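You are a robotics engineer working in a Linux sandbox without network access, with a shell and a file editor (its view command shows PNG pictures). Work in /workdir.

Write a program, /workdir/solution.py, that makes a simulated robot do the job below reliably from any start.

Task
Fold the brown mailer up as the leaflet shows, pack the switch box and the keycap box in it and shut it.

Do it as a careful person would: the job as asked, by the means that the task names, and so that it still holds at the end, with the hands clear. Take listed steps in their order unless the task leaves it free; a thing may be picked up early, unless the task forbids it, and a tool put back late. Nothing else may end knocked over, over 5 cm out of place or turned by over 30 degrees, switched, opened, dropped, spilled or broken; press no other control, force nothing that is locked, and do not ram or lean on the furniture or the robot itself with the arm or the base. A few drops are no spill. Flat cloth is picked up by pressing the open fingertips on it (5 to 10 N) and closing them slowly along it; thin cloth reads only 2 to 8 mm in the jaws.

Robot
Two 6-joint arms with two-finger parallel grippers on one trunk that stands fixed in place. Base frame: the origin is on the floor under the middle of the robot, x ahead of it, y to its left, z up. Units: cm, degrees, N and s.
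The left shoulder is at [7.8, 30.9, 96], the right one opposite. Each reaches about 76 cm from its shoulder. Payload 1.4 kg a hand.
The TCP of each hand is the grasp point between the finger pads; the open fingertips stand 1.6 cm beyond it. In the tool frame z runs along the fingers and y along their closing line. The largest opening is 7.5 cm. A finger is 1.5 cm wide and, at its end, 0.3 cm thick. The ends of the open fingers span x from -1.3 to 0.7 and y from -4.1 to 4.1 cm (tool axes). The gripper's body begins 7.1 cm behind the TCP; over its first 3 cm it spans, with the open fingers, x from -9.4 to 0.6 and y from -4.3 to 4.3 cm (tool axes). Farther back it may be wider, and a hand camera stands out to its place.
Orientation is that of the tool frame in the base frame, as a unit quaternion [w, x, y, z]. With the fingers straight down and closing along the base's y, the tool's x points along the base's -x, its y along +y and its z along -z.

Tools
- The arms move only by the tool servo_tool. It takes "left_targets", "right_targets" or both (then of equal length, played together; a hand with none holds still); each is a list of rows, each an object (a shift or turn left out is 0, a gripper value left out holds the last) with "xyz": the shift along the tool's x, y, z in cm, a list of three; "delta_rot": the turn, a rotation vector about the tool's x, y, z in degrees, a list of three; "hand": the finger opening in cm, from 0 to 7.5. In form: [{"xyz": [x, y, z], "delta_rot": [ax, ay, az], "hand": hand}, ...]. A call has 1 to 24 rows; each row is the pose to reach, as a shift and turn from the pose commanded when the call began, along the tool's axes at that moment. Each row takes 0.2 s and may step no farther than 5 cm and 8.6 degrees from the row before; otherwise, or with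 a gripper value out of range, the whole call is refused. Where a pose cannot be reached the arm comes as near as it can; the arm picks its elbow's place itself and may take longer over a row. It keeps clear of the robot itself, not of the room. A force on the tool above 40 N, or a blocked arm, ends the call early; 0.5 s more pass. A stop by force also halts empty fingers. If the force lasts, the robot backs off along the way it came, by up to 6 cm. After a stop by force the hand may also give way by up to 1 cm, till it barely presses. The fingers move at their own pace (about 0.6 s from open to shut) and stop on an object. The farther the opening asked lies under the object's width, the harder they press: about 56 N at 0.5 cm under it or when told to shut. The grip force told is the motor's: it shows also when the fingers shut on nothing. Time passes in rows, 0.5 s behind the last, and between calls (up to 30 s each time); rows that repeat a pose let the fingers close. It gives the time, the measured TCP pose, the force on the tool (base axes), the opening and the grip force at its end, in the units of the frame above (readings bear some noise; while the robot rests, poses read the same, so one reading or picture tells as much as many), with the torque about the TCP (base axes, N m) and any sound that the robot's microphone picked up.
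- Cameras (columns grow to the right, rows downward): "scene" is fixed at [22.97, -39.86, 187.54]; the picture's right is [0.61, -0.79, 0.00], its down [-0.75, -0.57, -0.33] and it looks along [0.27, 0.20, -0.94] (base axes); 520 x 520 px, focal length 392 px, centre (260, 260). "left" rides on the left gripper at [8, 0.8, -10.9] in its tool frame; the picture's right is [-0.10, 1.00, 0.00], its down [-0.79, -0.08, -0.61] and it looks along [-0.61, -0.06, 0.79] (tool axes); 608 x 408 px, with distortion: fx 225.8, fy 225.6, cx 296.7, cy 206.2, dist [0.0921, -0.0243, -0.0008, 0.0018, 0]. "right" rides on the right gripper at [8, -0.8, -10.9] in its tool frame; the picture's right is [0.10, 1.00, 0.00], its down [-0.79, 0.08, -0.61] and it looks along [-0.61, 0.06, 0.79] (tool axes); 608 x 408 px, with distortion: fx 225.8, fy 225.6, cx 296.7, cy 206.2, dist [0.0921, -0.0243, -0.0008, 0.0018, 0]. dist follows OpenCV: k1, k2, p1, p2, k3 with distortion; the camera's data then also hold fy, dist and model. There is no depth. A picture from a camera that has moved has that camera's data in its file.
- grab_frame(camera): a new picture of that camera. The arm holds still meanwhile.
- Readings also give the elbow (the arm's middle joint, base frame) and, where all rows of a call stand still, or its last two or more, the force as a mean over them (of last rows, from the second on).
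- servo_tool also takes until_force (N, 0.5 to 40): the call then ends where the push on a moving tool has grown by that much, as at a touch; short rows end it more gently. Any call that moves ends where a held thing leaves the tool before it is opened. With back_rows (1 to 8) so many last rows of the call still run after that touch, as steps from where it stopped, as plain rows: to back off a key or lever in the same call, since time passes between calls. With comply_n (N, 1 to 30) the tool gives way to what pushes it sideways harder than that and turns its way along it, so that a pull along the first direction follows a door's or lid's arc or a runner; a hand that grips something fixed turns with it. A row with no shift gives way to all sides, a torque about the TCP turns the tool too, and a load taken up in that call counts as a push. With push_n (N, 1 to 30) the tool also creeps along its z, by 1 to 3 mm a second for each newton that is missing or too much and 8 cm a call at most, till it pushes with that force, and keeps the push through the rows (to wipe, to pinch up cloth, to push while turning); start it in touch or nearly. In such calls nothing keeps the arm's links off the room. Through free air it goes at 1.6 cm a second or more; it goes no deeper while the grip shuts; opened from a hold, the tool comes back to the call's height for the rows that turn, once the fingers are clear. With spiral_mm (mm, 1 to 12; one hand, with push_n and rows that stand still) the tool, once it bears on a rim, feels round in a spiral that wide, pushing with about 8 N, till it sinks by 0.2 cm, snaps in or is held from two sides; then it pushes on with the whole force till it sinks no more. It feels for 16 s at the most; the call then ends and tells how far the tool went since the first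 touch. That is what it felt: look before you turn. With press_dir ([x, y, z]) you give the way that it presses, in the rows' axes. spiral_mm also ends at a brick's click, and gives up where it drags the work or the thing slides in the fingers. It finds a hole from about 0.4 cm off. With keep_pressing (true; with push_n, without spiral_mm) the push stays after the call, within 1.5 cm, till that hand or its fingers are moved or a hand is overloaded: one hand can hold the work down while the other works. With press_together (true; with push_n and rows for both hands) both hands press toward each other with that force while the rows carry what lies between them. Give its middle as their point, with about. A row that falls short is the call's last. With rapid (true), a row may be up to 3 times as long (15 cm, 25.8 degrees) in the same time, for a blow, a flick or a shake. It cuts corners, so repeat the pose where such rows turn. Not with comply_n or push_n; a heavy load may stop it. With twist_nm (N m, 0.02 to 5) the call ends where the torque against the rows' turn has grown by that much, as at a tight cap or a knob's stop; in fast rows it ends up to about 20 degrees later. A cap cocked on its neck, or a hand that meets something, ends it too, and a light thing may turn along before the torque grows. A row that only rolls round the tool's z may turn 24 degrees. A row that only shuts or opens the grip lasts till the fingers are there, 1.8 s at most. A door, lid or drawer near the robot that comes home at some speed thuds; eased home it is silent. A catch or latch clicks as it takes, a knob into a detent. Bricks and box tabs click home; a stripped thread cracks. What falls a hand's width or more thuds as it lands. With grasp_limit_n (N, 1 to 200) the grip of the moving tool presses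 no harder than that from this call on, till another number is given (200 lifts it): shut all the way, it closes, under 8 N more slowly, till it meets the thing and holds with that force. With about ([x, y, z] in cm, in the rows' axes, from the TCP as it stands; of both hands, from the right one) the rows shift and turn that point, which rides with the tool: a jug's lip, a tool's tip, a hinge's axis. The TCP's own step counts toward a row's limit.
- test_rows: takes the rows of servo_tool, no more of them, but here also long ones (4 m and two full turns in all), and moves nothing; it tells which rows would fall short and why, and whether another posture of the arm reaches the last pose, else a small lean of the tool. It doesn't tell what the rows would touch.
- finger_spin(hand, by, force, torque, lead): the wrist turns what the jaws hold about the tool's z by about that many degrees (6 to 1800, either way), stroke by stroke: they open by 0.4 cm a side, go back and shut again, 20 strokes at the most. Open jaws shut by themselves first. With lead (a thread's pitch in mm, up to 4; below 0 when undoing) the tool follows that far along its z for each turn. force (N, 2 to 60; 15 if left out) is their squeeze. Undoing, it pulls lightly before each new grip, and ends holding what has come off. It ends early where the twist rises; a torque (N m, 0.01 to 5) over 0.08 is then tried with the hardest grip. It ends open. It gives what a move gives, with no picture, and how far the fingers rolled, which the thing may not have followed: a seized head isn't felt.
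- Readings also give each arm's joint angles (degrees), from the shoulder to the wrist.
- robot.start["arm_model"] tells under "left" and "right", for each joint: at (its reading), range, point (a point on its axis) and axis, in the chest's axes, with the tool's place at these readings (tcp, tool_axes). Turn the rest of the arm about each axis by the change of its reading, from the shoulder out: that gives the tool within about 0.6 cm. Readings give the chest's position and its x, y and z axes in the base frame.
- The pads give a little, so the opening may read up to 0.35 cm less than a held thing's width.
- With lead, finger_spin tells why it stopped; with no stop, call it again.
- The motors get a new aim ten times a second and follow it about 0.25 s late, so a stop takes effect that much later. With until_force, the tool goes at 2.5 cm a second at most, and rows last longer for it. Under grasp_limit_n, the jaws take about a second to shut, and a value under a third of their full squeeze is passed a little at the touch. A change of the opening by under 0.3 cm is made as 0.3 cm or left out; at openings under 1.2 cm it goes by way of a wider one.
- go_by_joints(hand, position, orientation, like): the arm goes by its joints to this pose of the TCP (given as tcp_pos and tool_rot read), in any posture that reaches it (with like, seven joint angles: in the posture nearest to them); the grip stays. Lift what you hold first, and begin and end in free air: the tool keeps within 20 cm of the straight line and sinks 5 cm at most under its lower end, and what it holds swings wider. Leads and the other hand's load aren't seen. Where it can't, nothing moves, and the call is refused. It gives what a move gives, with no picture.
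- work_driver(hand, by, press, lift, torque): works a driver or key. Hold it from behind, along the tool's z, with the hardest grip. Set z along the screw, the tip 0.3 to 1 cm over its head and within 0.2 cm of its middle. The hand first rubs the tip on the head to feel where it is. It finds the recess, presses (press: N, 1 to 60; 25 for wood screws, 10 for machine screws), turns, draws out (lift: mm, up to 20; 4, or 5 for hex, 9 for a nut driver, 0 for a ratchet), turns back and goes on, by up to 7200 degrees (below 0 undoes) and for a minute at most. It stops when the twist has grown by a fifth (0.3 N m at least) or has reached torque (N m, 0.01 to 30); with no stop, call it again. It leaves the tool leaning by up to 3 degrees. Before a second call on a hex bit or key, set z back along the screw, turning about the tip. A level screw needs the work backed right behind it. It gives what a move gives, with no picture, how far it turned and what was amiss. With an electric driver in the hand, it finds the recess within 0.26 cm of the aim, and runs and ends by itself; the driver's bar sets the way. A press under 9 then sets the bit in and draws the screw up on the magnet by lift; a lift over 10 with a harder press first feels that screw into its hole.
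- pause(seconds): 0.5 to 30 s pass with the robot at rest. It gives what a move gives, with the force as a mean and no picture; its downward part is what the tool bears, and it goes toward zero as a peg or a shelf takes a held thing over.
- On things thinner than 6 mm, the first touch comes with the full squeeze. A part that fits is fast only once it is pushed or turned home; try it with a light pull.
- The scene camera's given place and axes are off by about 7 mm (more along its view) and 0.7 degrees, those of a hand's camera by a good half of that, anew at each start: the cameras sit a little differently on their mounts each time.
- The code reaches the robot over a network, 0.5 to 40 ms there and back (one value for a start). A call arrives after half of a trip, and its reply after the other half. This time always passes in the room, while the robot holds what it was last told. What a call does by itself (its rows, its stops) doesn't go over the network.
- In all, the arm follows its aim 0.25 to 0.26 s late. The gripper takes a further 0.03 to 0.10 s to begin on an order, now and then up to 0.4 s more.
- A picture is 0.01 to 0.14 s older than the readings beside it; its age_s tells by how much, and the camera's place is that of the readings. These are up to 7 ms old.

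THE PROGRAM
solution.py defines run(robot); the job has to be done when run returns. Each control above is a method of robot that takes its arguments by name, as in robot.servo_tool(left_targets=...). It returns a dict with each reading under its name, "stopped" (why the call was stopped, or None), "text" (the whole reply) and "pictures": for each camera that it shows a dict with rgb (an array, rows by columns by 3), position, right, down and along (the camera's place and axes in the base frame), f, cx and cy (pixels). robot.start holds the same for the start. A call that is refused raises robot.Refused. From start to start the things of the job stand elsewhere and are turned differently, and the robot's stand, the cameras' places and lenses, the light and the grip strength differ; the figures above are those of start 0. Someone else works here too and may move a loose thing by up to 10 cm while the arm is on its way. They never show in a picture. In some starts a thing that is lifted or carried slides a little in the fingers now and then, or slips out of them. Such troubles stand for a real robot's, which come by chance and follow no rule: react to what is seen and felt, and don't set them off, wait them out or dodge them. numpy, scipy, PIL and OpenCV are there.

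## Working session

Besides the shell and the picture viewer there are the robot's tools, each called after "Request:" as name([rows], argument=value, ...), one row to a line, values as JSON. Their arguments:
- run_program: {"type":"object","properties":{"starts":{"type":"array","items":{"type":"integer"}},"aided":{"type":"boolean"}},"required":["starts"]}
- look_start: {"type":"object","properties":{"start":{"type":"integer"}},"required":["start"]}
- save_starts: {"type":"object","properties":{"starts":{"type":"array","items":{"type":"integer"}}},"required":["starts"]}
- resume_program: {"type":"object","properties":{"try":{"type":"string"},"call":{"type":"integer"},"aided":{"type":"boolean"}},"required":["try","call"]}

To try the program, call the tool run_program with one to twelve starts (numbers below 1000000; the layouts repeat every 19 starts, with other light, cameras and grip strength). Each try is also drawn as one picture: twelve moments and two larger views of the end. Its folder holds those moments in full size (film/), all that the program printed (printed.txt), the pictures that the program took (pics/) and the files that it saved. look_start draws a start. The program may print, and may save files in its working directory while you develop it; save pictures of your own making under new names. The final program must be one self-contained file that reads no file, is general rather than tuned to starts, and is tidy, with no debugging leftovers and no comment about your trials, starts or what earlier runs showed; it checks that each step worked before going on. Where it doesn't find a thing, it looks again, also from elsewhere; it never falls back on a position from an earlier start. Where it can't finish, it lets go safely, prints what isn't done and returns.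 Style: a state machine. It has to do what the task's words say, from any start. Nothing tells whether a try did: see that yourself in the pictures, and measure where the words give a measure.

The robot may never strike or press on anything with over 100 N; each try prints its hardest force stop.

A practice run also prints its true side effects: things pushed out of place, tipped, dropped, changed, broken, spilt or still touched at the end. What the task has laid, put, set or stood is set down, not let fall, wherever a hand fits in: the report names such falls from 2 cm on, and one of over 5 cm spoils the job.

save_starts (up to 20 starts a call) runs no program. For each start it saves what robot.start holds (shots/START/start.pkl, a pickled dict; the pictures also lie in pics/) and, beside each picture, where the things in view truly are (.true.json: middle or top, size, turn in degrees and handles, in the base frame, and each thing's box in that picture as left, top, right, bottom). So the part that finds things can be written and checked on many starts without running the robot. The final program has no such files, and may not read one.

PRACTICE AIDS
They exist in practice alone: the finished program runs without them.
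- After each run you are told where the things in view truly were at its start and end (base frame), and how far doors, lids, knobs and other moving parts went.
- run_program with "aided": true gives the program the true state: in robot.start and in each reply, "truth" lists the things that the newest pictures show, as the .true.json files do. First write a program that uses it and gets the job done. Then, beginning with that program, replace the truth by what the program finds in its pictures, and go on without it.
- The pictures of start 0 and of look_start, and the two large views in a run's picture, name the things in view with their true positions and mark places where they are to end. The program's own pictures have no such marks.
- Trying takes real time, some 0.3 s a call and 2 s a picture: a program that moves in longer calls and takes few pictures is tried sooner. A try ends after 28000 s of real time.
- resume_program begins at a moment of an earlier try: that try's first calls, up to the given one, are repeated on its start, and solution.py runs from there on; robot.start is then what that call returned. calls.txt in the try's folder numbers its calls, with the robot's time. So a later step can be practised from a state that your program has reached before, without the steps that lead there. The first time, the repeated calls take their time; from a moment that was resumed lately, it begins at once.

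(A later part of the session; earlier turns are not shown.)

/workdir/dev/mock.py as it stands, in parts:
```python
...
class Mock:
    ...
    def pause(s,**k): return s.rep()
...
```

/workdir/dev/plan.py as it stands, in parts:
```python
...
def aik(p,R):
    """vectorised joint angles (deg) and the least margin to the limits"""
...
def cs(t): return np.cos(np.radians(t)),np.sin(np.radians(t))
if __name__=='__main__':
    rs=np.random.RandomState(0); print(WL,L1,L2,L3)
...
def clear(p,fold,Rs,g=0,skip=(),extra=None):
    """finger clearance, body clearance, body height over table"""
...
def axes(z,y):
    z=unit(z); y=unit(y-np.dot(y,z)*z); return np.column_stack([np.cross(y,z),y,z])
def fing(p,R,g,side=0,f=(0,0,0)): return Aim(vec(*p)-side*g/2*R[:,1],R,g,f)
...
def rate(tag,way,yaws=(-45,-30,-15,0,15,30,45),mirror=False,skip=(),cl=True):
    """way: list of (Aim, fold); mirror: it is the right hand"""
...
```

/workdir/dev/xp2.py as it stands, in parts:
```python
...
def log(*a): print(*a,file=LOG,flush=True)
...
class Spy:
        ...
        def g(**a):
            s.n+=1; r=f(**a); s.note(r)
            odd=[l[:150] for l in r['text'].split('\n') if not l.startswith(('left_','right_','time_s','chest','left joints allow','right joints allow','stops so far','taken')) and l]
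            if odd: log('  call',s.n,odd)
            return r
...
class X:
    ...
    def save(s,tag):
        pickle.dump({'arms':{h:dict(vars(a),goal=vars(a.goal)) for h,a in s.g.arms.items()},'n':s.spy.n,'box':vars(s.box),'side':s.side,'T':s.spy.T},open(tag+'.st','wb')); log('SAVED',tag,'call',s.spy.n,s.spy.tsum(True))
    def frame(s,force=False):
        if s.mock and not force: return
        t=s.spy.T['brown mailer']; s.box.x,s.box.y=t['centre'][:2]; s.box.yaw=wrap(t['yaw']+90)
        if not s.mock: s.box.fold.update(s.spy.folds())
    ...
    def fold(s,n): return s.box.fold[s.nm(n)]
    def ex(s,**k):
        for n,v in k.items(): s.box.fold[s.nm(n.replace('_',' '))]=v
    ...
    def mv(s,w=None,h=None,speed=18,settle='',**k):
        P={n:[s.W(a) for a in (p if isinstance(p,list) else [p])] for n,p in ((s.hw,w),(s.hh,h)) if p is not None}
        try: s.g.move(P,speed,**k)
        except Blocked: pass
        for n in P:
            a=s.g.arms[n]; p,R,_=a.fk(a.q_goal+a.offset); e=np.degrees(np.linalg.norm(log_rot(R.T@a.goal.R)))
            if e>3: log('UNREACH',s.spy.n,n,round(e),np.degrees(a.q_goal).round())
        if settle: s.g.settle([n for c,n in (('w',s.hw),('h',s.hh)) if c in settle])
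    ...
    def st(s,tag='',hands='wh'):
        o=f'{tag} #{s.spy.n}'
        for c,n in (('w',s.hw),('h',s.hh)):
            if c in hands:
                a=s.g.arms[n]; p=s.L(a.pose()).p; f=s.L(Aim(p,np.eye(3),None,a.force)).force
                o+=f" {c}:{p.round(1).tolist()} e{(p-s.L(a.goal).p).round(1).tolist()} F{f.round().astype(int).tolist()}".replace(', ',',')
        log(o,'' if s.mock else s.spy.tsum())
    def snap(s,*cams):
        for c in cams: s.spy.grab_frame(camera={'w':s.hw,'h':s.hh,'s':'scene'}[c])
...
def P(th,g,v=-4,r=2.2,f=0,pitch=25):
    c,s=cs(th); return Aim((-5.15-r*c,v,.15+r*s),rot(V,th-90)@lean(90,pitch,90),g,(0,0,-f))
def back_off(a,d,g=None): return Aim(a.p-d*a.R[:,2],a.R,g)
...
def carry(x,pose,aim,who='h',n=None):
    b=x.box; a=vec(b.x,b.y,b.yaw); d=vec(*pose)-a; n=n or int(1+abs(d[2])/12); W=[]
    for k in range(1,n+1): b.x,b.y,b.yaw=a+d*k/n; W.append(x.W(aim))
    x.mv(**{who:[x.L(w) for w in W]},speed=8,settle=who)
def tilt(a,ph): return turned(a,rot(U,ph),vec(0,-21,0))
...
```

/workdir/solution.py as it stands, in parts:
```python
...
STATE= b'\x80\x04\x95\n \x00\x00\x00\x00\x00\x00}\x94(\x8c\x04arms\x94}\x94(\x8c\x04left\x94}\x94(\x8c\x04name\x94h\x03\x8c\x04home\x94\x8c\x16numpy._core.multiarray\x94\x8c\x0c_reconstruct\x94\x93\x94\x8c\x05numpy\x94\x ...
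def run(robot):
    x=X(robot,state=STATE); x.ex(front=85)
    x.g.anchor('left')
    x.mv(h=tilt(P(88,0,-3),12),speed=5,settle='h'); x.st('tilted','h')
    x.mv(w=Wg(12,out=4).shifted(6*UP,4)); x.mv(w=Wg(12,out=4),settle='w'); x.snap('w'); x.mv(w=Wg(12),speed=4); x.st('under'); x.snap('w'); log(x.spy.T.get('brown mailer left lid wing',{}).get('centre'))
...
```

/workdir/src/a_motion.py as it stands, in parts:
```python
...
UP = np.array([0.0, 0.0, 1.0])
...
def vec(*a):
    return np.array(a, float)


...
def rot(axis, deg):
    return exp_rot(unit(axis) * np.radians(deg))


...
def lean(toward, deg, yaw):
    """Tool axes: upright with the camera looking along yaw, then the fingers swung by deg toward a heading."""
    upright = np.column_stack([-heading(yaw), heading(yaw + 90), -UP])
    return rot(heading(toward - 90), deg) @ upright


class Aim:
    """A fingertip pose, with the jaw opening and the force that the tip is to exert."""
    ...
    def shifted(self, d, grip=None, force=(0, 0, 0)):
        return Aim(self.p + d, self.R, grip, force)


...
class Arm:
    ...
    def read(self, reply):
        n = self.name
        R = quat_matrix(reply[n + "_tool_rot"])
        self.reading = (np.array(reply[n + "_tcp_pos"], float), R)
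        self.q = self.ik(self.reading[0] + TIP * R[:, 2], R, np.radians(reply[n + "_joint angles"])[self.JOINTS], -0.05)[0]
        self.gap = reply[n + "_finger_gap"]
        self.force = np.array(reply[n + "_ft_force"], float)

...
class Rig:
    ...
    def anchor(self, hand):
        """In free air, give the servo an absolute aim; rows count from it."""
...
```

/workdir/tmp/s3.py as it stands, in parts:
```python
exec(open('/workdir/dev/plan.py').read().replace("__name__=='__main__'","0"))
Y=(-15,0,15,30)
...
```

```bash
cd /workdir && dev/see 4 2
```

```text
tilted #78 h:[-5.3,-3.8,6.0] e[-0.1,0.0,-0.0] F[5,-1,0] M44.8,-1.9,3.8 15 t12 F=84 o-=2
under #82 w:[16.3,9.9,2.8] e[0.0,0.0,0.1] F[-8,3,2] h:[-5.3,-3.9,6.0] e[-0.1,-0.0,-0.0] F[4,0,-1] M44.8,-2.0,3.8 15 t12
[57.6, 11.8, 78.2]
lowered #87 w:[16.7,10.1,2.2] e[0.1,0.2,0.0] F[-5,1,2] h:[-5.1,-2.9,2.6] e[0.1,0.1,0.2] F[2,-2,5] M45.1,-1.6,0.7 15 t6 F=94 w+=2
let go #88 w:[16.7,10.1,2.2] e[0.1,0.2,0.0] F[-5,2,0] h:[-5.1,-3.1,10.4] e[0.2,-0.1,0.0] F[-2,-1,-3] M45.1,-1.6,0.7 15 t5 F=84
holding #94 w:[16.5,9.7,2.2] e[0.2,0.2,0.0] F[-4,1,1] h:[-0.0,-1.1,0.0] e[-0.0,-0.1,-0.4] F[-2,0,12] M45.1,-1.7,0.1 14 B=7 L=4 o-=1 w+=8
SAVED b call 94 M45.1,-1.7,0.1 14 B=7 F=84 L=4 w+=8
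b15 #95 w:[15.8,10.1,2.7] e[-0.2,0.2,-0.6] F[14,-4,-5] M45.1,-1.7,0.1 14
b25 #96 w:[15.2,10.5,4.2] e[0.2,0.5,-0.9] F[6,0,-4] M45.1,-1.7,0.1 14 B=12 L=7 w+=14
b40 #97 w:[13.5,10.7,6.6] e[0.6,0.4,-0.7] F[8,-2,-2] M45.1,-1.7,0.1 14 B=19 L=10 w+=29
b55 #98 w:[11.3,11.0,8.7] e[0.9,0.4,-0.4] F[0,0,-2] M45.1,-1.7,0.1 14 B=32 w+=35
b40 #99 w:[13.3,10.7,7.0] e[0.5,0.5,-0.3] F[5,0,0] M45.1,-1.7,0.1 14 B=23 L=6 w+=31
b28 #100 w:[14.7,10.6,5.3] e[0.1,0.6,-0.3] F[-7,2,1] M45.1,-1.7,0.1 14 B=16 L=3 w+=24
holding #106 w:[15.0,11.1,5.4] e[0.1,0.5,-0.2] F[-5,1,0] h:[-0.1,-16.8,0.0] e[-0.1,-0.3,-0.4] F[1,2,13] M44.5,-2.1,0.6 15 t2 B=14 w+=18
SAVED c call 106 M44.5,-2.1,0.6 15 t2 B=14 F=84 L=2 w+=18
b50 #107 w:[11.7,10.7,8.5] e[0.5,0.3,-0.0] F[9,-2,-1] M44.6,-2.3,2.6 15 t10 i-=4 o-=3 t-=4 w+=21
b70 #108 w:[7.4,11.1,10.3] e[-0.0,0.2,0.1] F[7,-2,0] M44.5,-2.1,0.2 15 B=9 i-=1 o-=-0 t-=-0 w+=15
b90 #109 w:[3.4,11.4,10.6] e[0.1,0.1,0.0] F[7,-2,-2] M44.5,-2.1,0.2 15
b110 #110 w:[-0.8,11.4,9.9] e[-0.0,0.0,0.1] F[4,-3,-2] M44.5,-2.1,0.2 15
b125 #111 w:[-3.5,11.3,8.4] e[0.1,-0.0,-0.0] F[5,-3,-2] M44.5,-2.1,0.2 15
b140 #112 w:[-5.8,11.3,6.4] e[0.0,-0.1,0.0] F[3,0,1] M44.5,-2.1,0.2 15
held #115 w:[-5.8,11.3,6.4] e[0.0,-0.1,0.0] F[3,0,1] h:[-0.1,-16.9,0.0] e[-0.1,-0.4,-0.4] F[-1,1,14] M44.5,-2.1,0.2 15
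back #118 w:[7.6,11.0,10.1] e[0.2,0.0,-0.0] F[-5,2,0] h:[-0.2,-16.9,0.0] e[-0.2,-0.4,-0.4] F[0,1,13] M44.5,-2.1,0.2 15
off #119 w:[5.3,15.7,15.8] e[-0.1,-0.1,0.0] F[-1,-2,-3] h:[-0.2,-16.9,0.0] e[-0.2,-0.4,-0.4] F[1,1,13] M44.5,-2.1,0.2 15
SAVED d call 119 M44.5,-2.1,0.2 15 B=9 F=84 L=2 w+=15
```

```bash
cd /workdir && cat > tmp/s2.py <<'E'
exec(open('/workdir/dev/plan.py').read().replace("__name__=='__main__'","0"))
Y=(0,15,25,35)
def reach(p,Rs,yaw,xs=(41,45),ys=(-2,2)):
    B=rot(UP,yaw); return np.min([aik(np.broadcast_to(p,(len(Rs),3))@B.T+(x,y,74),B@Rs)[1] for x in xs for y in ys],0)
for l0,l1,rl,g2 in ((52,40,90,7),(52,35,70,7),(50,40,50,7)):
    def Fl(b):
        n=rot(V,-min(b,rl))@UP; ln=np.interp(b,[0,20,90],[l0,l0,l1]); d=vec(0,-cs(ln)[1],-cs(ln)[0]); g=np.interp(b,[90,130],[4,g2])
        return fing(vec(5.15,7.3,.15)+rot(V,-b)@vec(17,0,-.15)+2*d,axes(d,-n),g,1),{'front':85,'back':b}
    W=[Fl(b) for b in (10,30,60,90,110,130,148)]
    rate(f'flap{l0},{l1},{rl}',W,Y,skip=('flap',))
    X=lambda a,f:clear(Aim(a.p-a.grip*a.R[:,1]/2,a.R).p,f,a.R[None],0)[0,0]
    print('    other finger',np.array([X(a,f) for a,f in W]).round(1))
E
python3 tmp/s2.py
```

```text
flap52,40,90 0:-50@0 15:-50@0 25:16@6 35:20@6
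    f [ 0.5  0.5  0.4  0.  -0.2  0.   0.2] b [3.8 3.8 3.8 3.8 3.8 3.8 3.8] t [ 5. 10. 15. 18. 17. 14. 10.]
    other finger [1.4 1.7 2.4 2.2 2.6 3.2 2.7]
flap52,35,70 0:-50@0 15:-50@0 25:23@6 35:27@6
    f [ 0.5  0.5  0.3 -0.2 -0.2  0.   0.1] b [3.8 3.8 3.8 3.8 3.8 3.8 3.8] t [ 5. 10. 16. 19. 19. 16. 12.]
    other finger [1.4 1.6 2.3 1.5 1.8 2.4 2.1]
flap50,40,50 0:-50@0 15:-50@0 25:21@6 35:23@6
    f [ 0.5  0.5  0.2 -0.2 -0.2  0.   0. ] b [3.8 3.8 3.8 3.8 3.8 3.8 3.8] t [ 5. 10. 16. 19. 18. 15. 11.]
    other finger [1.3 1.5 2.3 0.7 1.  1.6 1.4]
```

```bash
cd /workdir && cat >> dev/xp2.py <<'E'
def Fl(b,out=0):
    n=rot(V,-min(b,80))@UP; ln=np.interp(b,[0,20,90],[52,52,38]); d=vec(0,-cs(ln)[1],-cs(ln)[0]); g=np.interp(b,[90,130],[4,7])
    return fing(vec(5.15,7.3+out,.15)+rot(V,-b)@vec(17.2,0,-.15)+2.2*d,axes(d,-n),g,1)
E
cat > dev/f1.py <<'E'
def run(robot):
    x=X(robot,state=STATE); x.g.anchor('left'); x.box.fold['front']=85
    carry(x,(44,-2,28),P(88,0,-3))
    x.mv(h=tilt(P(88,0,-3),14),speed=5,settle='h'); x.st('tilted','h'); x.frame()
    x.mv(w=Fl(8,out=7).shifted(8*UP,4)); x.mv(w=Fl(9,out=5),settle='w'); x.snap('w'); x.mv(w=Fl(9),speed=4); x.st('under'); x.snap('w'); log(x.spy.T.get('brown mailer tuck flap',{}).get('centre'))
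    x.mv(h=P(88,0,-3),speed=4,settle='h'); x.st('lowered')
    x.mv(h=[P(88,3,-3)]*3+[P(88,3,-3).shifted(8*UP)]); x.st('let go'); x.frame(); x.g.anchor('right')
    RH=lean(0,28,0); H=vec(0,-1,.45)
    x.mv(h=[Aim(H+10*UP,RH,7),Aim(H+2.5*UP,RH,7)],settle='h'); x.mv(h=[Aim(H,RH),Aim(H,RH,None,(0,0,-12))],speed=2); x.st('holding'); x.save('b')
    for b in (20,30,45,60,75,92,60,45):
        x.ex(back=b-8); x.mv(w=Fl(b),speed=5); x.st(f'b{b}','w')
    H2=vec(0,-16.5,.45); RH2=lean(90,25,90)
    x.mv(h=[Aim(H+UP,RH),Aim(H+9*UP,RH)]); x.frame(); x.mv(h=[Aim(H2+9*UP,RH2),Aim(H2+2*UP,RH2)],settle='h'); x.mv(h=[Aim(H2,RH2),Aim(H2,RH2,None,(0,0,-12))],speed=2); x.st('holding'); x.save('c')
    for b in (70,90,110,125,140,150):
        x.ex(back=b-8); x.mv(w=Fl(b),speed=5); x.st(f'b{b}','w')
    x.snap('w','s'); x.spy.pause(seconds=12); x.st('held')
    for b in (120,100,80): x.ex(back=max(b,85)); x.mv(w=Fl(b),speed=8)
    x.st('back'); x.mv(w=[Fl(88),back_off(Fl(88),7)]); x.st('off'); x.save('d')
E
dev/mk f1 runs/027_start18/a.st
```

```text
CLOSE 76 {rf:F: 0.4}|CLOSE 77 {rf:F: 0.5}|CLOSE 78 {rf:F: 0.5}|CLOSE 79 {rf:F: 0.5}|CLOSE 80 {rf:F: 0.5}|tilted #83|under #90|None|CLOSE 92 {rf:F: 0.5}|CLOSE 93 {rf:F: 0.5}|CLOSE 94 {rf:F: 0.5}|CLOSE 95 {rf:F: 0.5}|lowered #95|let go #96|holding #102|SAVED b call 102 M45.4,-1.2,0.1 15 F=87|b20 #103|b30 #104|CLOSE 105 {lf:T: 0.3}|b45 #105|CLOSE 106 {lf:T: 0.4}|b60 #106|CLOSE 107 {lf:T: 0.4}|b75 #107|CLOSE 108 {lf:T: 0.4}|b92 #108|b60 #109|b45 #110|holding #116|SAVED c call 116 M45.4,-1.2,0.1 15 F=87|CLOSE 117 {lf:T: 0.3}|b70 #117|CLOSE 118 {lf:T: 0.5}|b90 #118|CLOSE 119 {lf:T: 0.3}|b110 #119|CLOSE 120 {lf:T: 0.4}|b125 #120|CLOSE 121 {lf:T: 0.4}|b140 #121|CLOSE 122 {lf:T: 0.4}|b150 #122|held #125|CLOSE 126 {lf:T: 0.4}|CLOSE 127 {lf:T: 0.4}|CLOSE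 128 {lf:T: 0.4}|back #128|CLOSE 129 {lf:T: 0.5}|off #129|SAVED d call 129 M45.4,-1.2,0.1 15 F=87|
```

Request:
resume_program(try="027_start18", call=74, aided=true)

```text
start 18: the program ran to its end; ended at 522 s after 55 calls; force stops 0; side effects: mailer right inner is still touched; mailer right dust is still touched; picture: runs/030_start18/film.png
truly, at the start (base frame, cm): brown mailer middle [46.7, -5.1, 74.1], turned -65.0 degrees; switch box middle [43.2, 23.0, 74.8], turned 169.0 degrees; brown mailer inside top [47.1, -4.9, 74.3], turned -65.0 degrees; keycap box middle [44.4, -28.8, 74.8], turned -149.0 degrees; screen spray middle [44.0, 45.6, 79.5], turned -90.0 degrees; air blower middle [43.5, 52.3, 79.8], turned -90.0 degrees; red lens brush middle [43.0, 58.8, 78.8], turned -90.0 degrees; putty pot middle [52.5, 48.3, 76.9], turned -90.0 degrees; folded teal t-shirt middle [56.4, -52.6, 76.9], turned -89.0 degrees; lens fluid bottle middle [53.0, 55.3, 77.4], turned -90.0 degrees; folded black t-shirt middle [58.1, -52.1, 74.9], turned -91.0 degrees; cleaning caddy middle [53.3, 52.8, 75.2], turned -90.0 degrees; brown mailer left inner wall middle [39.2, 11.3, 74.1], turned to -0.0 degrees (shut 90.0, open 0.0); brown mailer left wall top middle [40.5, 8.5, 74.1], turned to -0.0 degrees (shut 90.0, open 0.0); brown mailer right front ear middle [44.1, -18.2, 74.1], turned to -0.0 degrees (shut 90.0, open 0.0)
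truly, at the end (base frame, cm): brown mailer middle [45.6, -1.3, 74.2], turned -70.0 degrees; switch box middle [38.2, 24.9, 74.8], turned 145.0 degrees; brown mailer inside top [46.0, -1.1, 74.4], turned -70.0 degrees; keycap box middle [43.8, -29.1, 74.8], turned -144.0 degrees; brown mailer right inner wall middle [51.8, -18.3, 74.1], turned to 0.8 degrees (shut 90.0, open 0.0); brown mailer right wall top middle [50.8, -15.3, 74.1], turned to 0.4 degrees (shut 90.0, open 0.0); brown mailer right outer wall middle [49.7, -12.3, 74.2], turned to -1.5 degrees (shut 90.0, open 0.0); brown mailer right back ear middle [53.7, -9.7, 77.0], turned to -1.3 degrees (shut 90.0, open 0.0); brown mailer right front ear middle [44.1, -13.2, 77.0], turned to -1.0 degrees (shut 90.0, open 0.0); brown mailer right lid wing middle [50.0, -9.5, 84.4], turned to 41.2 degrees (shut 90.0, open 0.0); brown mailer tuck flap middle [46.2, -0.9, 92.0], turned to 1.5 degrees (shut 90.0, open 0.0); brown mailer left lid wing middle [44.7, 8.9, 84.7], turned to 0.3 degrees (shut 90.0, open 0.0); brown mailer lid middle [48.1, -0.3, 84.7], turned to 3.3 degrees (shut 90.0, open 0.0); brown mailer back wall middle [49.9, 0.3, 77.1], turned to 101.7 degrees (shut 90.0, open 0.0); brown mailer front wall middle [40.5, -3.1, 77.1], turned to 83.8 degrees (shut 90.0, open 0.0); brown mailer left back ear middle [46.3, 10.4, 76.8], turned to -1.3 degrees (shut 90.0, open 0.0)
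truly, parts that move: brown mailer left inner wall turns from 90 (shut) to 0 (open) degrees: -0 at the start, -0 to -0 on the way, -0 at the end; brown mailer left wall top turns from 90 (shut) to 0 (open) degrees: -0 at the start, -0 to 0.1 on the way, 0.1 at the end; brown mailer right front ear turns from 90 (shut) to 0 (open) degrees: -0 at the start, -1.1 to -0 on the way, -1 at the end; brown mailer front wall turns from 90 (shut) to 0 (open) degrees: 86.7 at the start, 82.2 to 93 on the way, 83.8 at the end; brown mailer right outer wall turns from 90 (shut) to 0 (open) degrees: 0.7 at the start, -1.9 to 2.7 on the way, -1.5 at the end; brown mailer right wall top turns from 90 (shut) to 0 (open) degrees: 0 at the start, -0.5 to 1.4 on the way, 0.4 at the end; brown mailer back wall turns from 90 (shut) to 0 (open) degrees: -0 at the start, -0 to 102.1 on the way, 101.7 at the end; brown mailer left front ear turns from 90 (shut) to 0 (open) degrees: -1.1 at the start, -1.1 to -1.1 on the way, -1.1 at the end
```

```bash
cd /workdir && dev/see 4 2
```

```text
tilted #83 h:[-5.1,-4.0,6.8] e[0.1,0.1,0.1] F[4,-1,-1] M44.0,-1.9,4.6 28 t14 F=82 o-=2
under #90 w:[21.7,4.5,2.9] e[-0.0,0.1,0.0] F[-7,5,2] h:[-5.2,-4.1,6.8] e[0.1,0.1,0.1] F[4,-1,-1] M44.0,-1.9,4.6 28 t14
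[64.4, 9.6, 76.5]
lowered #95 w:[21.8,4.4,2.9] e[-0.0,0.1,0.0] F[-5,3,2] h:[-5.2,-3.0,2.5] e[0.0,-0.0,0.2] F[-1,-3,4] M44.0,-1.7,0.7 27 t5 F=93
let go #96 w:[21.7,4.4,2.9] e[-0.0,0.1,0.0] F[-5,4,2] h:[-5.1,-2.6,10.5] e[0.1,0.4,0.1] F[0,-1,-2] M44.0,-1.7,0.6 27 t5 F=84
holding #102 w:[21.5,4.6,2.8] e[-0.1,0.0,-0.0] F[-5,3,2] h:[-0.5,-1.2,0.1] e[-0.5,-0.2,-0.4] F[-3,1,16] M44.0,-1.8,0.1 27 B=7 L=5
SAVED b call 102 M44.0,-1.8,0.1 27 B=7 F=84 L=5
b20 #103 w:[20.5,5.1,4.9] e[-0.1,0.7,-1.1] F[9,-3,-4] M44.0,-1.8,0.1 27 B=11 L=8
b30 #104 w:[19.1,5.5,7.3] e[0.2,0.9,-1.2] F[7,-2,-3] M44.0,-1.8,0.1 27 B=18 T=2 L=12
b45 #105 w:[16.5,6.1,10.6] e[0.7,1.2,-0.9] F[9,-3,-3] M44.0,-1.8,0.1 27 B=32
b60 #106 w:[13.1,6.6,13.3] e[1.1,1.4,-0.6] F[6,-2,-2] M44.0,-1.8,0.1 27 B=48
b75 #107 w:[8.3,6.2,15.1] e[0.5,0.6,-0.2] F[8,-5,0] M44.0,-1.8,0.1 27 B=66
b92 #108 w:[3.3,5.8,15.8] e[0.7,0.1,0.0] F[5,-3,1] M44.0,-1.8,0.1 27 B=84 L=9
b60 #109 w:[12.2,5.5,13.8] e[0.2,0.2,-0.2] F[-8,5,0] M44.0,-1.8,0.1 27 B=58 L=4
b45 #110 w:[15.9,5.0,11.5] e[0.1,0.1,-0.1] F[-9,6,0] M44.0,-1.8,0.1 27 B=46 L=2
holding #116 w:[16.2,5.1,11.6] e[0.2,0.0,-0.0] F[-3,2,0] h:[-0.1,-16.7,-0.0] e[-0.1,-0.2,-0.5] F[3,0,13] M43.9,-1.9,0.2 27 o-=-0
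SAVED c call 116 M43.9,-1.9,0.2 27 B=45 F=84 L=2
b70 #117 w:[9.5,5.7,15.0] e[0.3,0.2,0.1] F[3,-1,0] M43.9,-1.9,0.4 27 t2 B=66 L=5
b90 #118 w:[4.3,5.9,15.8] e[1.0,0.1,0.1] F[7,-5,-1] M43.7,-2.0,0.4 27 t2 B=81 L=8 w-=-6
b110 #119 w:[-1.4,6.1,15.2] e[1.9,0.3,0.4] F[6,-3,1] M42.9,-2.3,0.2 30 B=93 L=11 w-=-40
b125 #120 w:[-6.9,5.4,13.3] e[1.0,-0.3,0.4] F[4,-2,2] M42.9,-2.4,0.2 30 L=8 w-=-34
b140 #121 w:[-10.5,5.2,10.4] e[1.0,-0.5,0.6] F[1,-3,2] M42.9,-2.4,0.2 30 w-=-46
b150 #122 w:[-11.0,4.1,9.2] e[2.2,-1.6,1.8] F[4,1,7] M42.9,-2.4,0.1 30 L=10
held #125 w:[-11.0,4.1,9.2] e[2.2,-1.6,1.8] F[4,1,7] h:[-0.2,-16.7,-0.0] e[-0.2,-0.2,-0.5] F[3,0,15] M42.9,-2.4,0.2 30 be-=-5 o-=-2 w-=-49
back #128 w:[5.2,5.5,17.6] e[-1.1,-0.3,2.1] F[-3,4,5] h:[-0.2,-16.8,-0.0] e[-0.2,-0.3,-0.5] F[0,0,11] M45.6,-1.3,0.1 20 B=102 be-=-1 T=-4 L=1 o-=-0 w-=43
off #129 w:[3.6,9.8,21.5] e[-0.3,-0.3,0.2] F[3,-3,1] h:[-0.2,-16.8,-0.0] e[-0.2,-0.3,-0.5] F[-1,-1,14] M45.6,-1.3,0.2 20 T=2 L=3
SAVED d call 129 M45.6,-1.3,0.2 20 B=102 F=84 L=3 w-=41
```

```bash
cd /workdir && ls . dev src && cat src/a_motion.py
```

```text
.:
dev
pics
runs
shots
solution.py
src
start0
tmp

dev:
base.py
e1.py
e2.py
e3.py
e4.py
e5.py
e6.py
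e7.py
e8.py
f1.py
g1.py
g2.py
hand.py
kin.py
kinc.py
mk
mock.py
mock2.py
model0.py
mont.py
plan.py
see
xp.py
xp2.py

src:
a_motion.py
b_model.py
import numpy as np
import cv2

HANDS = ("left", "right")
UP = np.array([0.0, 0.0, 1.0])
TIP = 1.4            # from the TCP to the fingertips, cm


# ---------------------------------------------------------------- geometry

def vec(*a):
    return np.array(a, float)


def unit(v):
    v = np.asarray(v, float)
    return v / np.linalg.norm(v)


def exp_rot(v):
    return cv2.Rodrigues(np.asarray(v, float))[0]


def log_rot(R):
    w = 0.5 * vec(R[2, 1] - R[1, 2], R[0, 2] - R[2, 0], R[1, 0] - R[0, 1])
    s, c = np.linalg.norm(w), 0.5 * (np.trace(R) - 1)
    if s < 1e-5:
        return w if c > 0 else cv2.Rodrigues(R)[0].ravel()
    return w * np.arctan2(s, c) / s


def rot(axis, deg):
    return exp_rot(unit(axis) * np.radians(deg))


def square(R):
    u, _, vt = np.linalg.svd(R)
    return u @ vt


def quat_matrix(q):
    w, x, y, z = unit(q)
    return np.array([[1 - 2 * (y * y + z * z), 2 * (x * y - w * z), 2 * (x * z + w * y)],
                     [2 * (x * y + w * z), 1 - 2 * (x * x + z * z), 2 * (y * z - w * x)],
                     [2 * (x * z - w * y), 2 * (y * z + w * x), 1 - 2 * (x * x + y * y)]])


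def heading(deg):
    return vec(np.cos(np.radians(deg)), np.sin(np.radians(deg)), 0)


def wrap(deg):
    return (deg + 180) % 360 - 180


def lean(toward, deg, yaw):
    """Tool axes: upright with the camera looking along yaw, then the fingers swung by deg toward a heading."""
    upright = np.column_stack([-heading(yaw), heading(yaw + 90), -UP])
    return rot(heading(toward - 90), deg) @ upright


class Aim:
    """A fingertip pose, with the jaw opening and the force that the tip is to exert."""

    def __init__(self, p, R, grip=None, force=(0, 0, 0)):
        self.p, self.R, self.grip, self.force = np.array(p, float), R, grip, np.array(force, float)

    def toward(self, other, s):
        R = self.R @ exp_rot(s * log_rot(self.R.T @ other.R))
        return Aim(self.p + s * (other.p - self.p), R, other.grip, self.force + s * (other.force - self.force))

    def shifted(self, d, grip=None, force=(0, 0, 0)):
        return Aim(self.p + d, self.R, grip, force)


# ---------------------------------------------------------------- arms

class Blocked(Exception):
    """A move ended early."""


class Arm:
    """One arm: kinematics, calibration, and aims that make up for the joints' friction and softness."""

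    PLAY = np.radians([0.26, 0.12, 0.55, 0.45, 0.42, 0.38])     # lag of a moving joint behind its aim
    SAG = np.radians([0, 0.27, -0.1, 0, 0, 0])
    STIFFNESS = vec(80, 80, 80, 10, 10, 10) * 100               # N cm / rad
    JOINTS = [0, 1, 3, 4, 5, 6]

    def __init__(self, name, start):
        model, k = start["arm_model"][name], self.JOINTS
        chest = np.array(start["chest position"], float)
        self.name = name
        self.home = np.radians(model["at"])[k]
        self.limits = np.radians(model["range"])[k]
        self.points = np.array(model["point"])[k] + chest
        self.axes = np.array([unit(a) for a in np.array(model["axis"])[k]])
        self.R0 = square(np.array(model["tool_axes"]).T)
        self.p0 = np.array(model["tcp"]) + chest + TIP * self.R0[:, 2]
        self.offset = np.zeros(6)        # true joint angles less the read ones
        self.read(start)
        self.resync()

    def fk(self, q):
        """Fingertip place, tool axes and Jacobian."""
        R, t, points, axes = np.eye(3), np.zeros(3), np.empty((6, 3)), np.empty((6, 3))
        for i in range(6):
            points[i], axes[i] = R @ self.points[i] + t, R @ self.axes[i]
            r = exp_rot(self.axes[i] * (q[i] - self.home[i]))
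            t, R = t + R @ (self.points[i] - r @ self.points[i]), R @ r
        p = R @ self.p0 + t
        return p, R @ self.R0, np.vstack([np.cross(axes, p - points).T, axes.T])

    def ik(self, p, R, q, margin=0.0):
        """Joint angles nearest to a pose, and what is left of the error; the tip's place goes before its axes."""
        weight = vec(1, 1, 1, 6, 6, 6)
        low, high = self.limits[:, 0] + margin, self.limits[:, 1] - margin
        low[2] += 3 * margin
        for _ in range(40):
            here, axes, J = self.fk(q)
            e, J = weight * np.r_[p - here, log_rot(R @ axes.T)], weight[:, None] * J
            step = np.linalg.solve(J.T @ J + 0.3 * np.eye(6), J.T @ e)
            free = ~((q <= low) & (step < 0) | (q >= high) & (step > 0))
            if not free.all():
                J = J * free
                step = np.linalg.solve(J.T @ J + 0.3 * np.eye(6), J.T @ e)
            q = np.clip(q + step * min(1.0, 0.4 / (np.abs(step).max() + 1e-12)), low, high)
            if np.abs(step).max() < 1e-4:
                break
        return q, np.linalg.norm(e)

    def read(self, reply):
        n = self.name
        R = quat_matrix(reply[n + "_tool_rot"])
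        self.reading = (np.array(reply[n + "_tcp_pos"], float), R)
        self.q = self.ik(self.reading[0] + TIP * R[:, 2], R, np.radians(reply[n + "_joint angles"])[self.JOINTS], -0.05)[0]
        self.gap = reply[n + "_finger_gap"]
        self.force = np.array(reply[n + "_ft_force"], float)

    def pose(self):
        """Where the fingertips truly are."""
        return Aim(*self.fk(self.q + self.offset)[:2])

    def resync(self):
        self.sent = self.reading
        self.goal, self.q_goal = self.pose(), self.q.copy()
        self.lead, self.nudge = np.zeros(6), np.zeros(6)
        self.anchored = False            # whether the servo's own aim is known exactly

    def command(self, aim):
        """The TCP pose to send so that the fingertips get to aim."""
        q = self.ik(aim.p, aim.R, self.q_goal + self.offset, np.radians(5))[0] - self.offset
        step = q - self.q_goal
        self.lead = np.clip(self.lead + 6 * step / np.radians(0.5), -1, 1)
        self.nudge *= np.exp(-np.abs(step) / np.radians(2))
        self.goal, self.q_goal = aim, q
        _, R, J = self.fk(q)
        shoulder = vec(0, 1, 0, 0, 0, 0) * np.radians(abs(J[2, 1] - np.cross(J[3:, 1], 13 * R[:, 2])[2]))
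        q = q + self.lead * (self.PLAY + 0.019 * shoulder) + self.SAG - 0.01 * shoulder
        q = q + self.nudge + J[:3].T @ aim.force / self.STIFFNESS
        p, R, _ = self.fk(np.clip(q, self.limits[:, 0] + 0.03, self.limits[:, 1] - 0.03))
        return p - TIP * R[:, 2], R

    def miss(self):
        return self.fk(self.q_goal + self.offset)[0] - self.pose().p

    def correct(self):
        """Lean each joint's aim toward what is left of its error."""
        e = self.q_goal - self.q
        off = np.abs(e) > np.radians(0.1)
        self.nudge = np.clip(self.nudge + 0.8 * e * (off & (self.lead * np.sign(e) > 0.7)), -0.05, 0.05)
        self.lead = np.where(off, np.sign(e), self.lead)


class Rig:
    """Both arms, moved along paths of fingertip aims."""

    def __init__(self, robot):
        self.robot, self.reply = robot, robot.start
        self.arms = {h: Arm(h, robot.start) for h in HANDS}

    def take(self, reply):
        self.reply = reply
        for arm in self.arms.values():
            arm.read(reply)

    def move(self, paths, speed=18.0, **options):
        """Play the hands' paths together, point by point; speed in cm/s."""
        paths = {h: p if isinstance(p, list) else [p] for h, p in paths.items()}
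        rows = {h: [] for h in paths}
        for k in range(max(map(len, paths.values()))):
            legs = {h: (self.arms[h].goal, p[min(k, len(p) - 1)]) for h, p in paths.items()}
            count = max(max(np.linalg.norm(b.p - a.p) / (0.2 * speed), np.linalg.norm(log_rot(a.R.T @ b.R)) / 0.11,
                            np.linalg.norm(b.force - a.force) / 2.0, 1) for a, b in legs.values())
            count = int(np.ceil(count - 1e-6))
            for i in range(1, count + 1):
                for h, (a, b) in legs.items():
                    rows[h].append((*self.arms[h].command(a.toward(b, i / count)), b.grip))
        self.send(rows, options)

    def send(self, rows, options):
        rows = self.subdivide(rows)
        for first in range(0, len(next(iter(rows.values()))), 24):
            targets = {}
            for h, line in rows.items():
                p0, R0 = self.arms[h].sent
                targets[h + "_targets"] = [
                    {"xyz": (R0.T @ (p - p0)).tolist(), "delta_rot": np.degrees(log_rot(R0.T @ R)).tolist(),
                     **({} if grip is None else {"hand": float(grip)})} for p, R, grip in line[first:first + 24]]
                self.arms[h].sent = line[first:first + 24][-1][:2]
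            self.take(self.robot.servo_tool(**targets, **options))
            if self.reply["stopped"] or "out of reach" in self.reply["text"]:
                for h in rows:
                    self.arms[h].resync()
                raise Blocked(self.reply["stopped"] or
                              next(line for line in self.reply["text"].split("\n") if "out of reach" in line))

    def subdivide(self, rows):
        """Split the rows that step farther than the servo allows."""
        last = {h: Aim(*self.arms[h].sent) for h in rows}
        out = {h: [] for h in rows}
        for step in zip(*rows.values()):
            aims = {h: Aim(*row) for h, row in zip(rows, step)}
            count = int(1 + max(max(np.linalg.norm(a.p - last[h].p) / 4.7, np.linalg.norm(log_rot(last[h].R.T @ a.R)) / 0.14)
                                for h, a in aims.items()))
            for h, a in aims.items():
                out[h] += [(b.p, b.R, b.grip) for b in (last[h].toward(a, (i + 1) / count) for i in range(count))]
            last = aims
        return out

    def settle(self, hands, within=0.15, tries=3):
        """Bring the hands onto their aims by what the readings tell."""
        for _ in range(tries):
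            off = [self.arms[h] for h in hands if np.linalg.norm(self.arms[h].miss()) > within]
            if not off:
                break
            for arm in off:
                arm.correct()
            self.move({arm.name: arm.goal for arm in off})

    def anchor(self, hand):
        """In free air, give the servo an absolute aim; rows count from it."""
        arm = self.arms[hand]
        if not arm.anchored:
            arm.resync()
            self.take(self.robot.go_by_joints(hand=hand, position=self.reply[hand + "_tcp_pos"],
                                              orientation=self.reply[hand + "_tool_rot"],
                                              like=self.reply[hand + "_joint angles"]))
            arm.anchored = True
```

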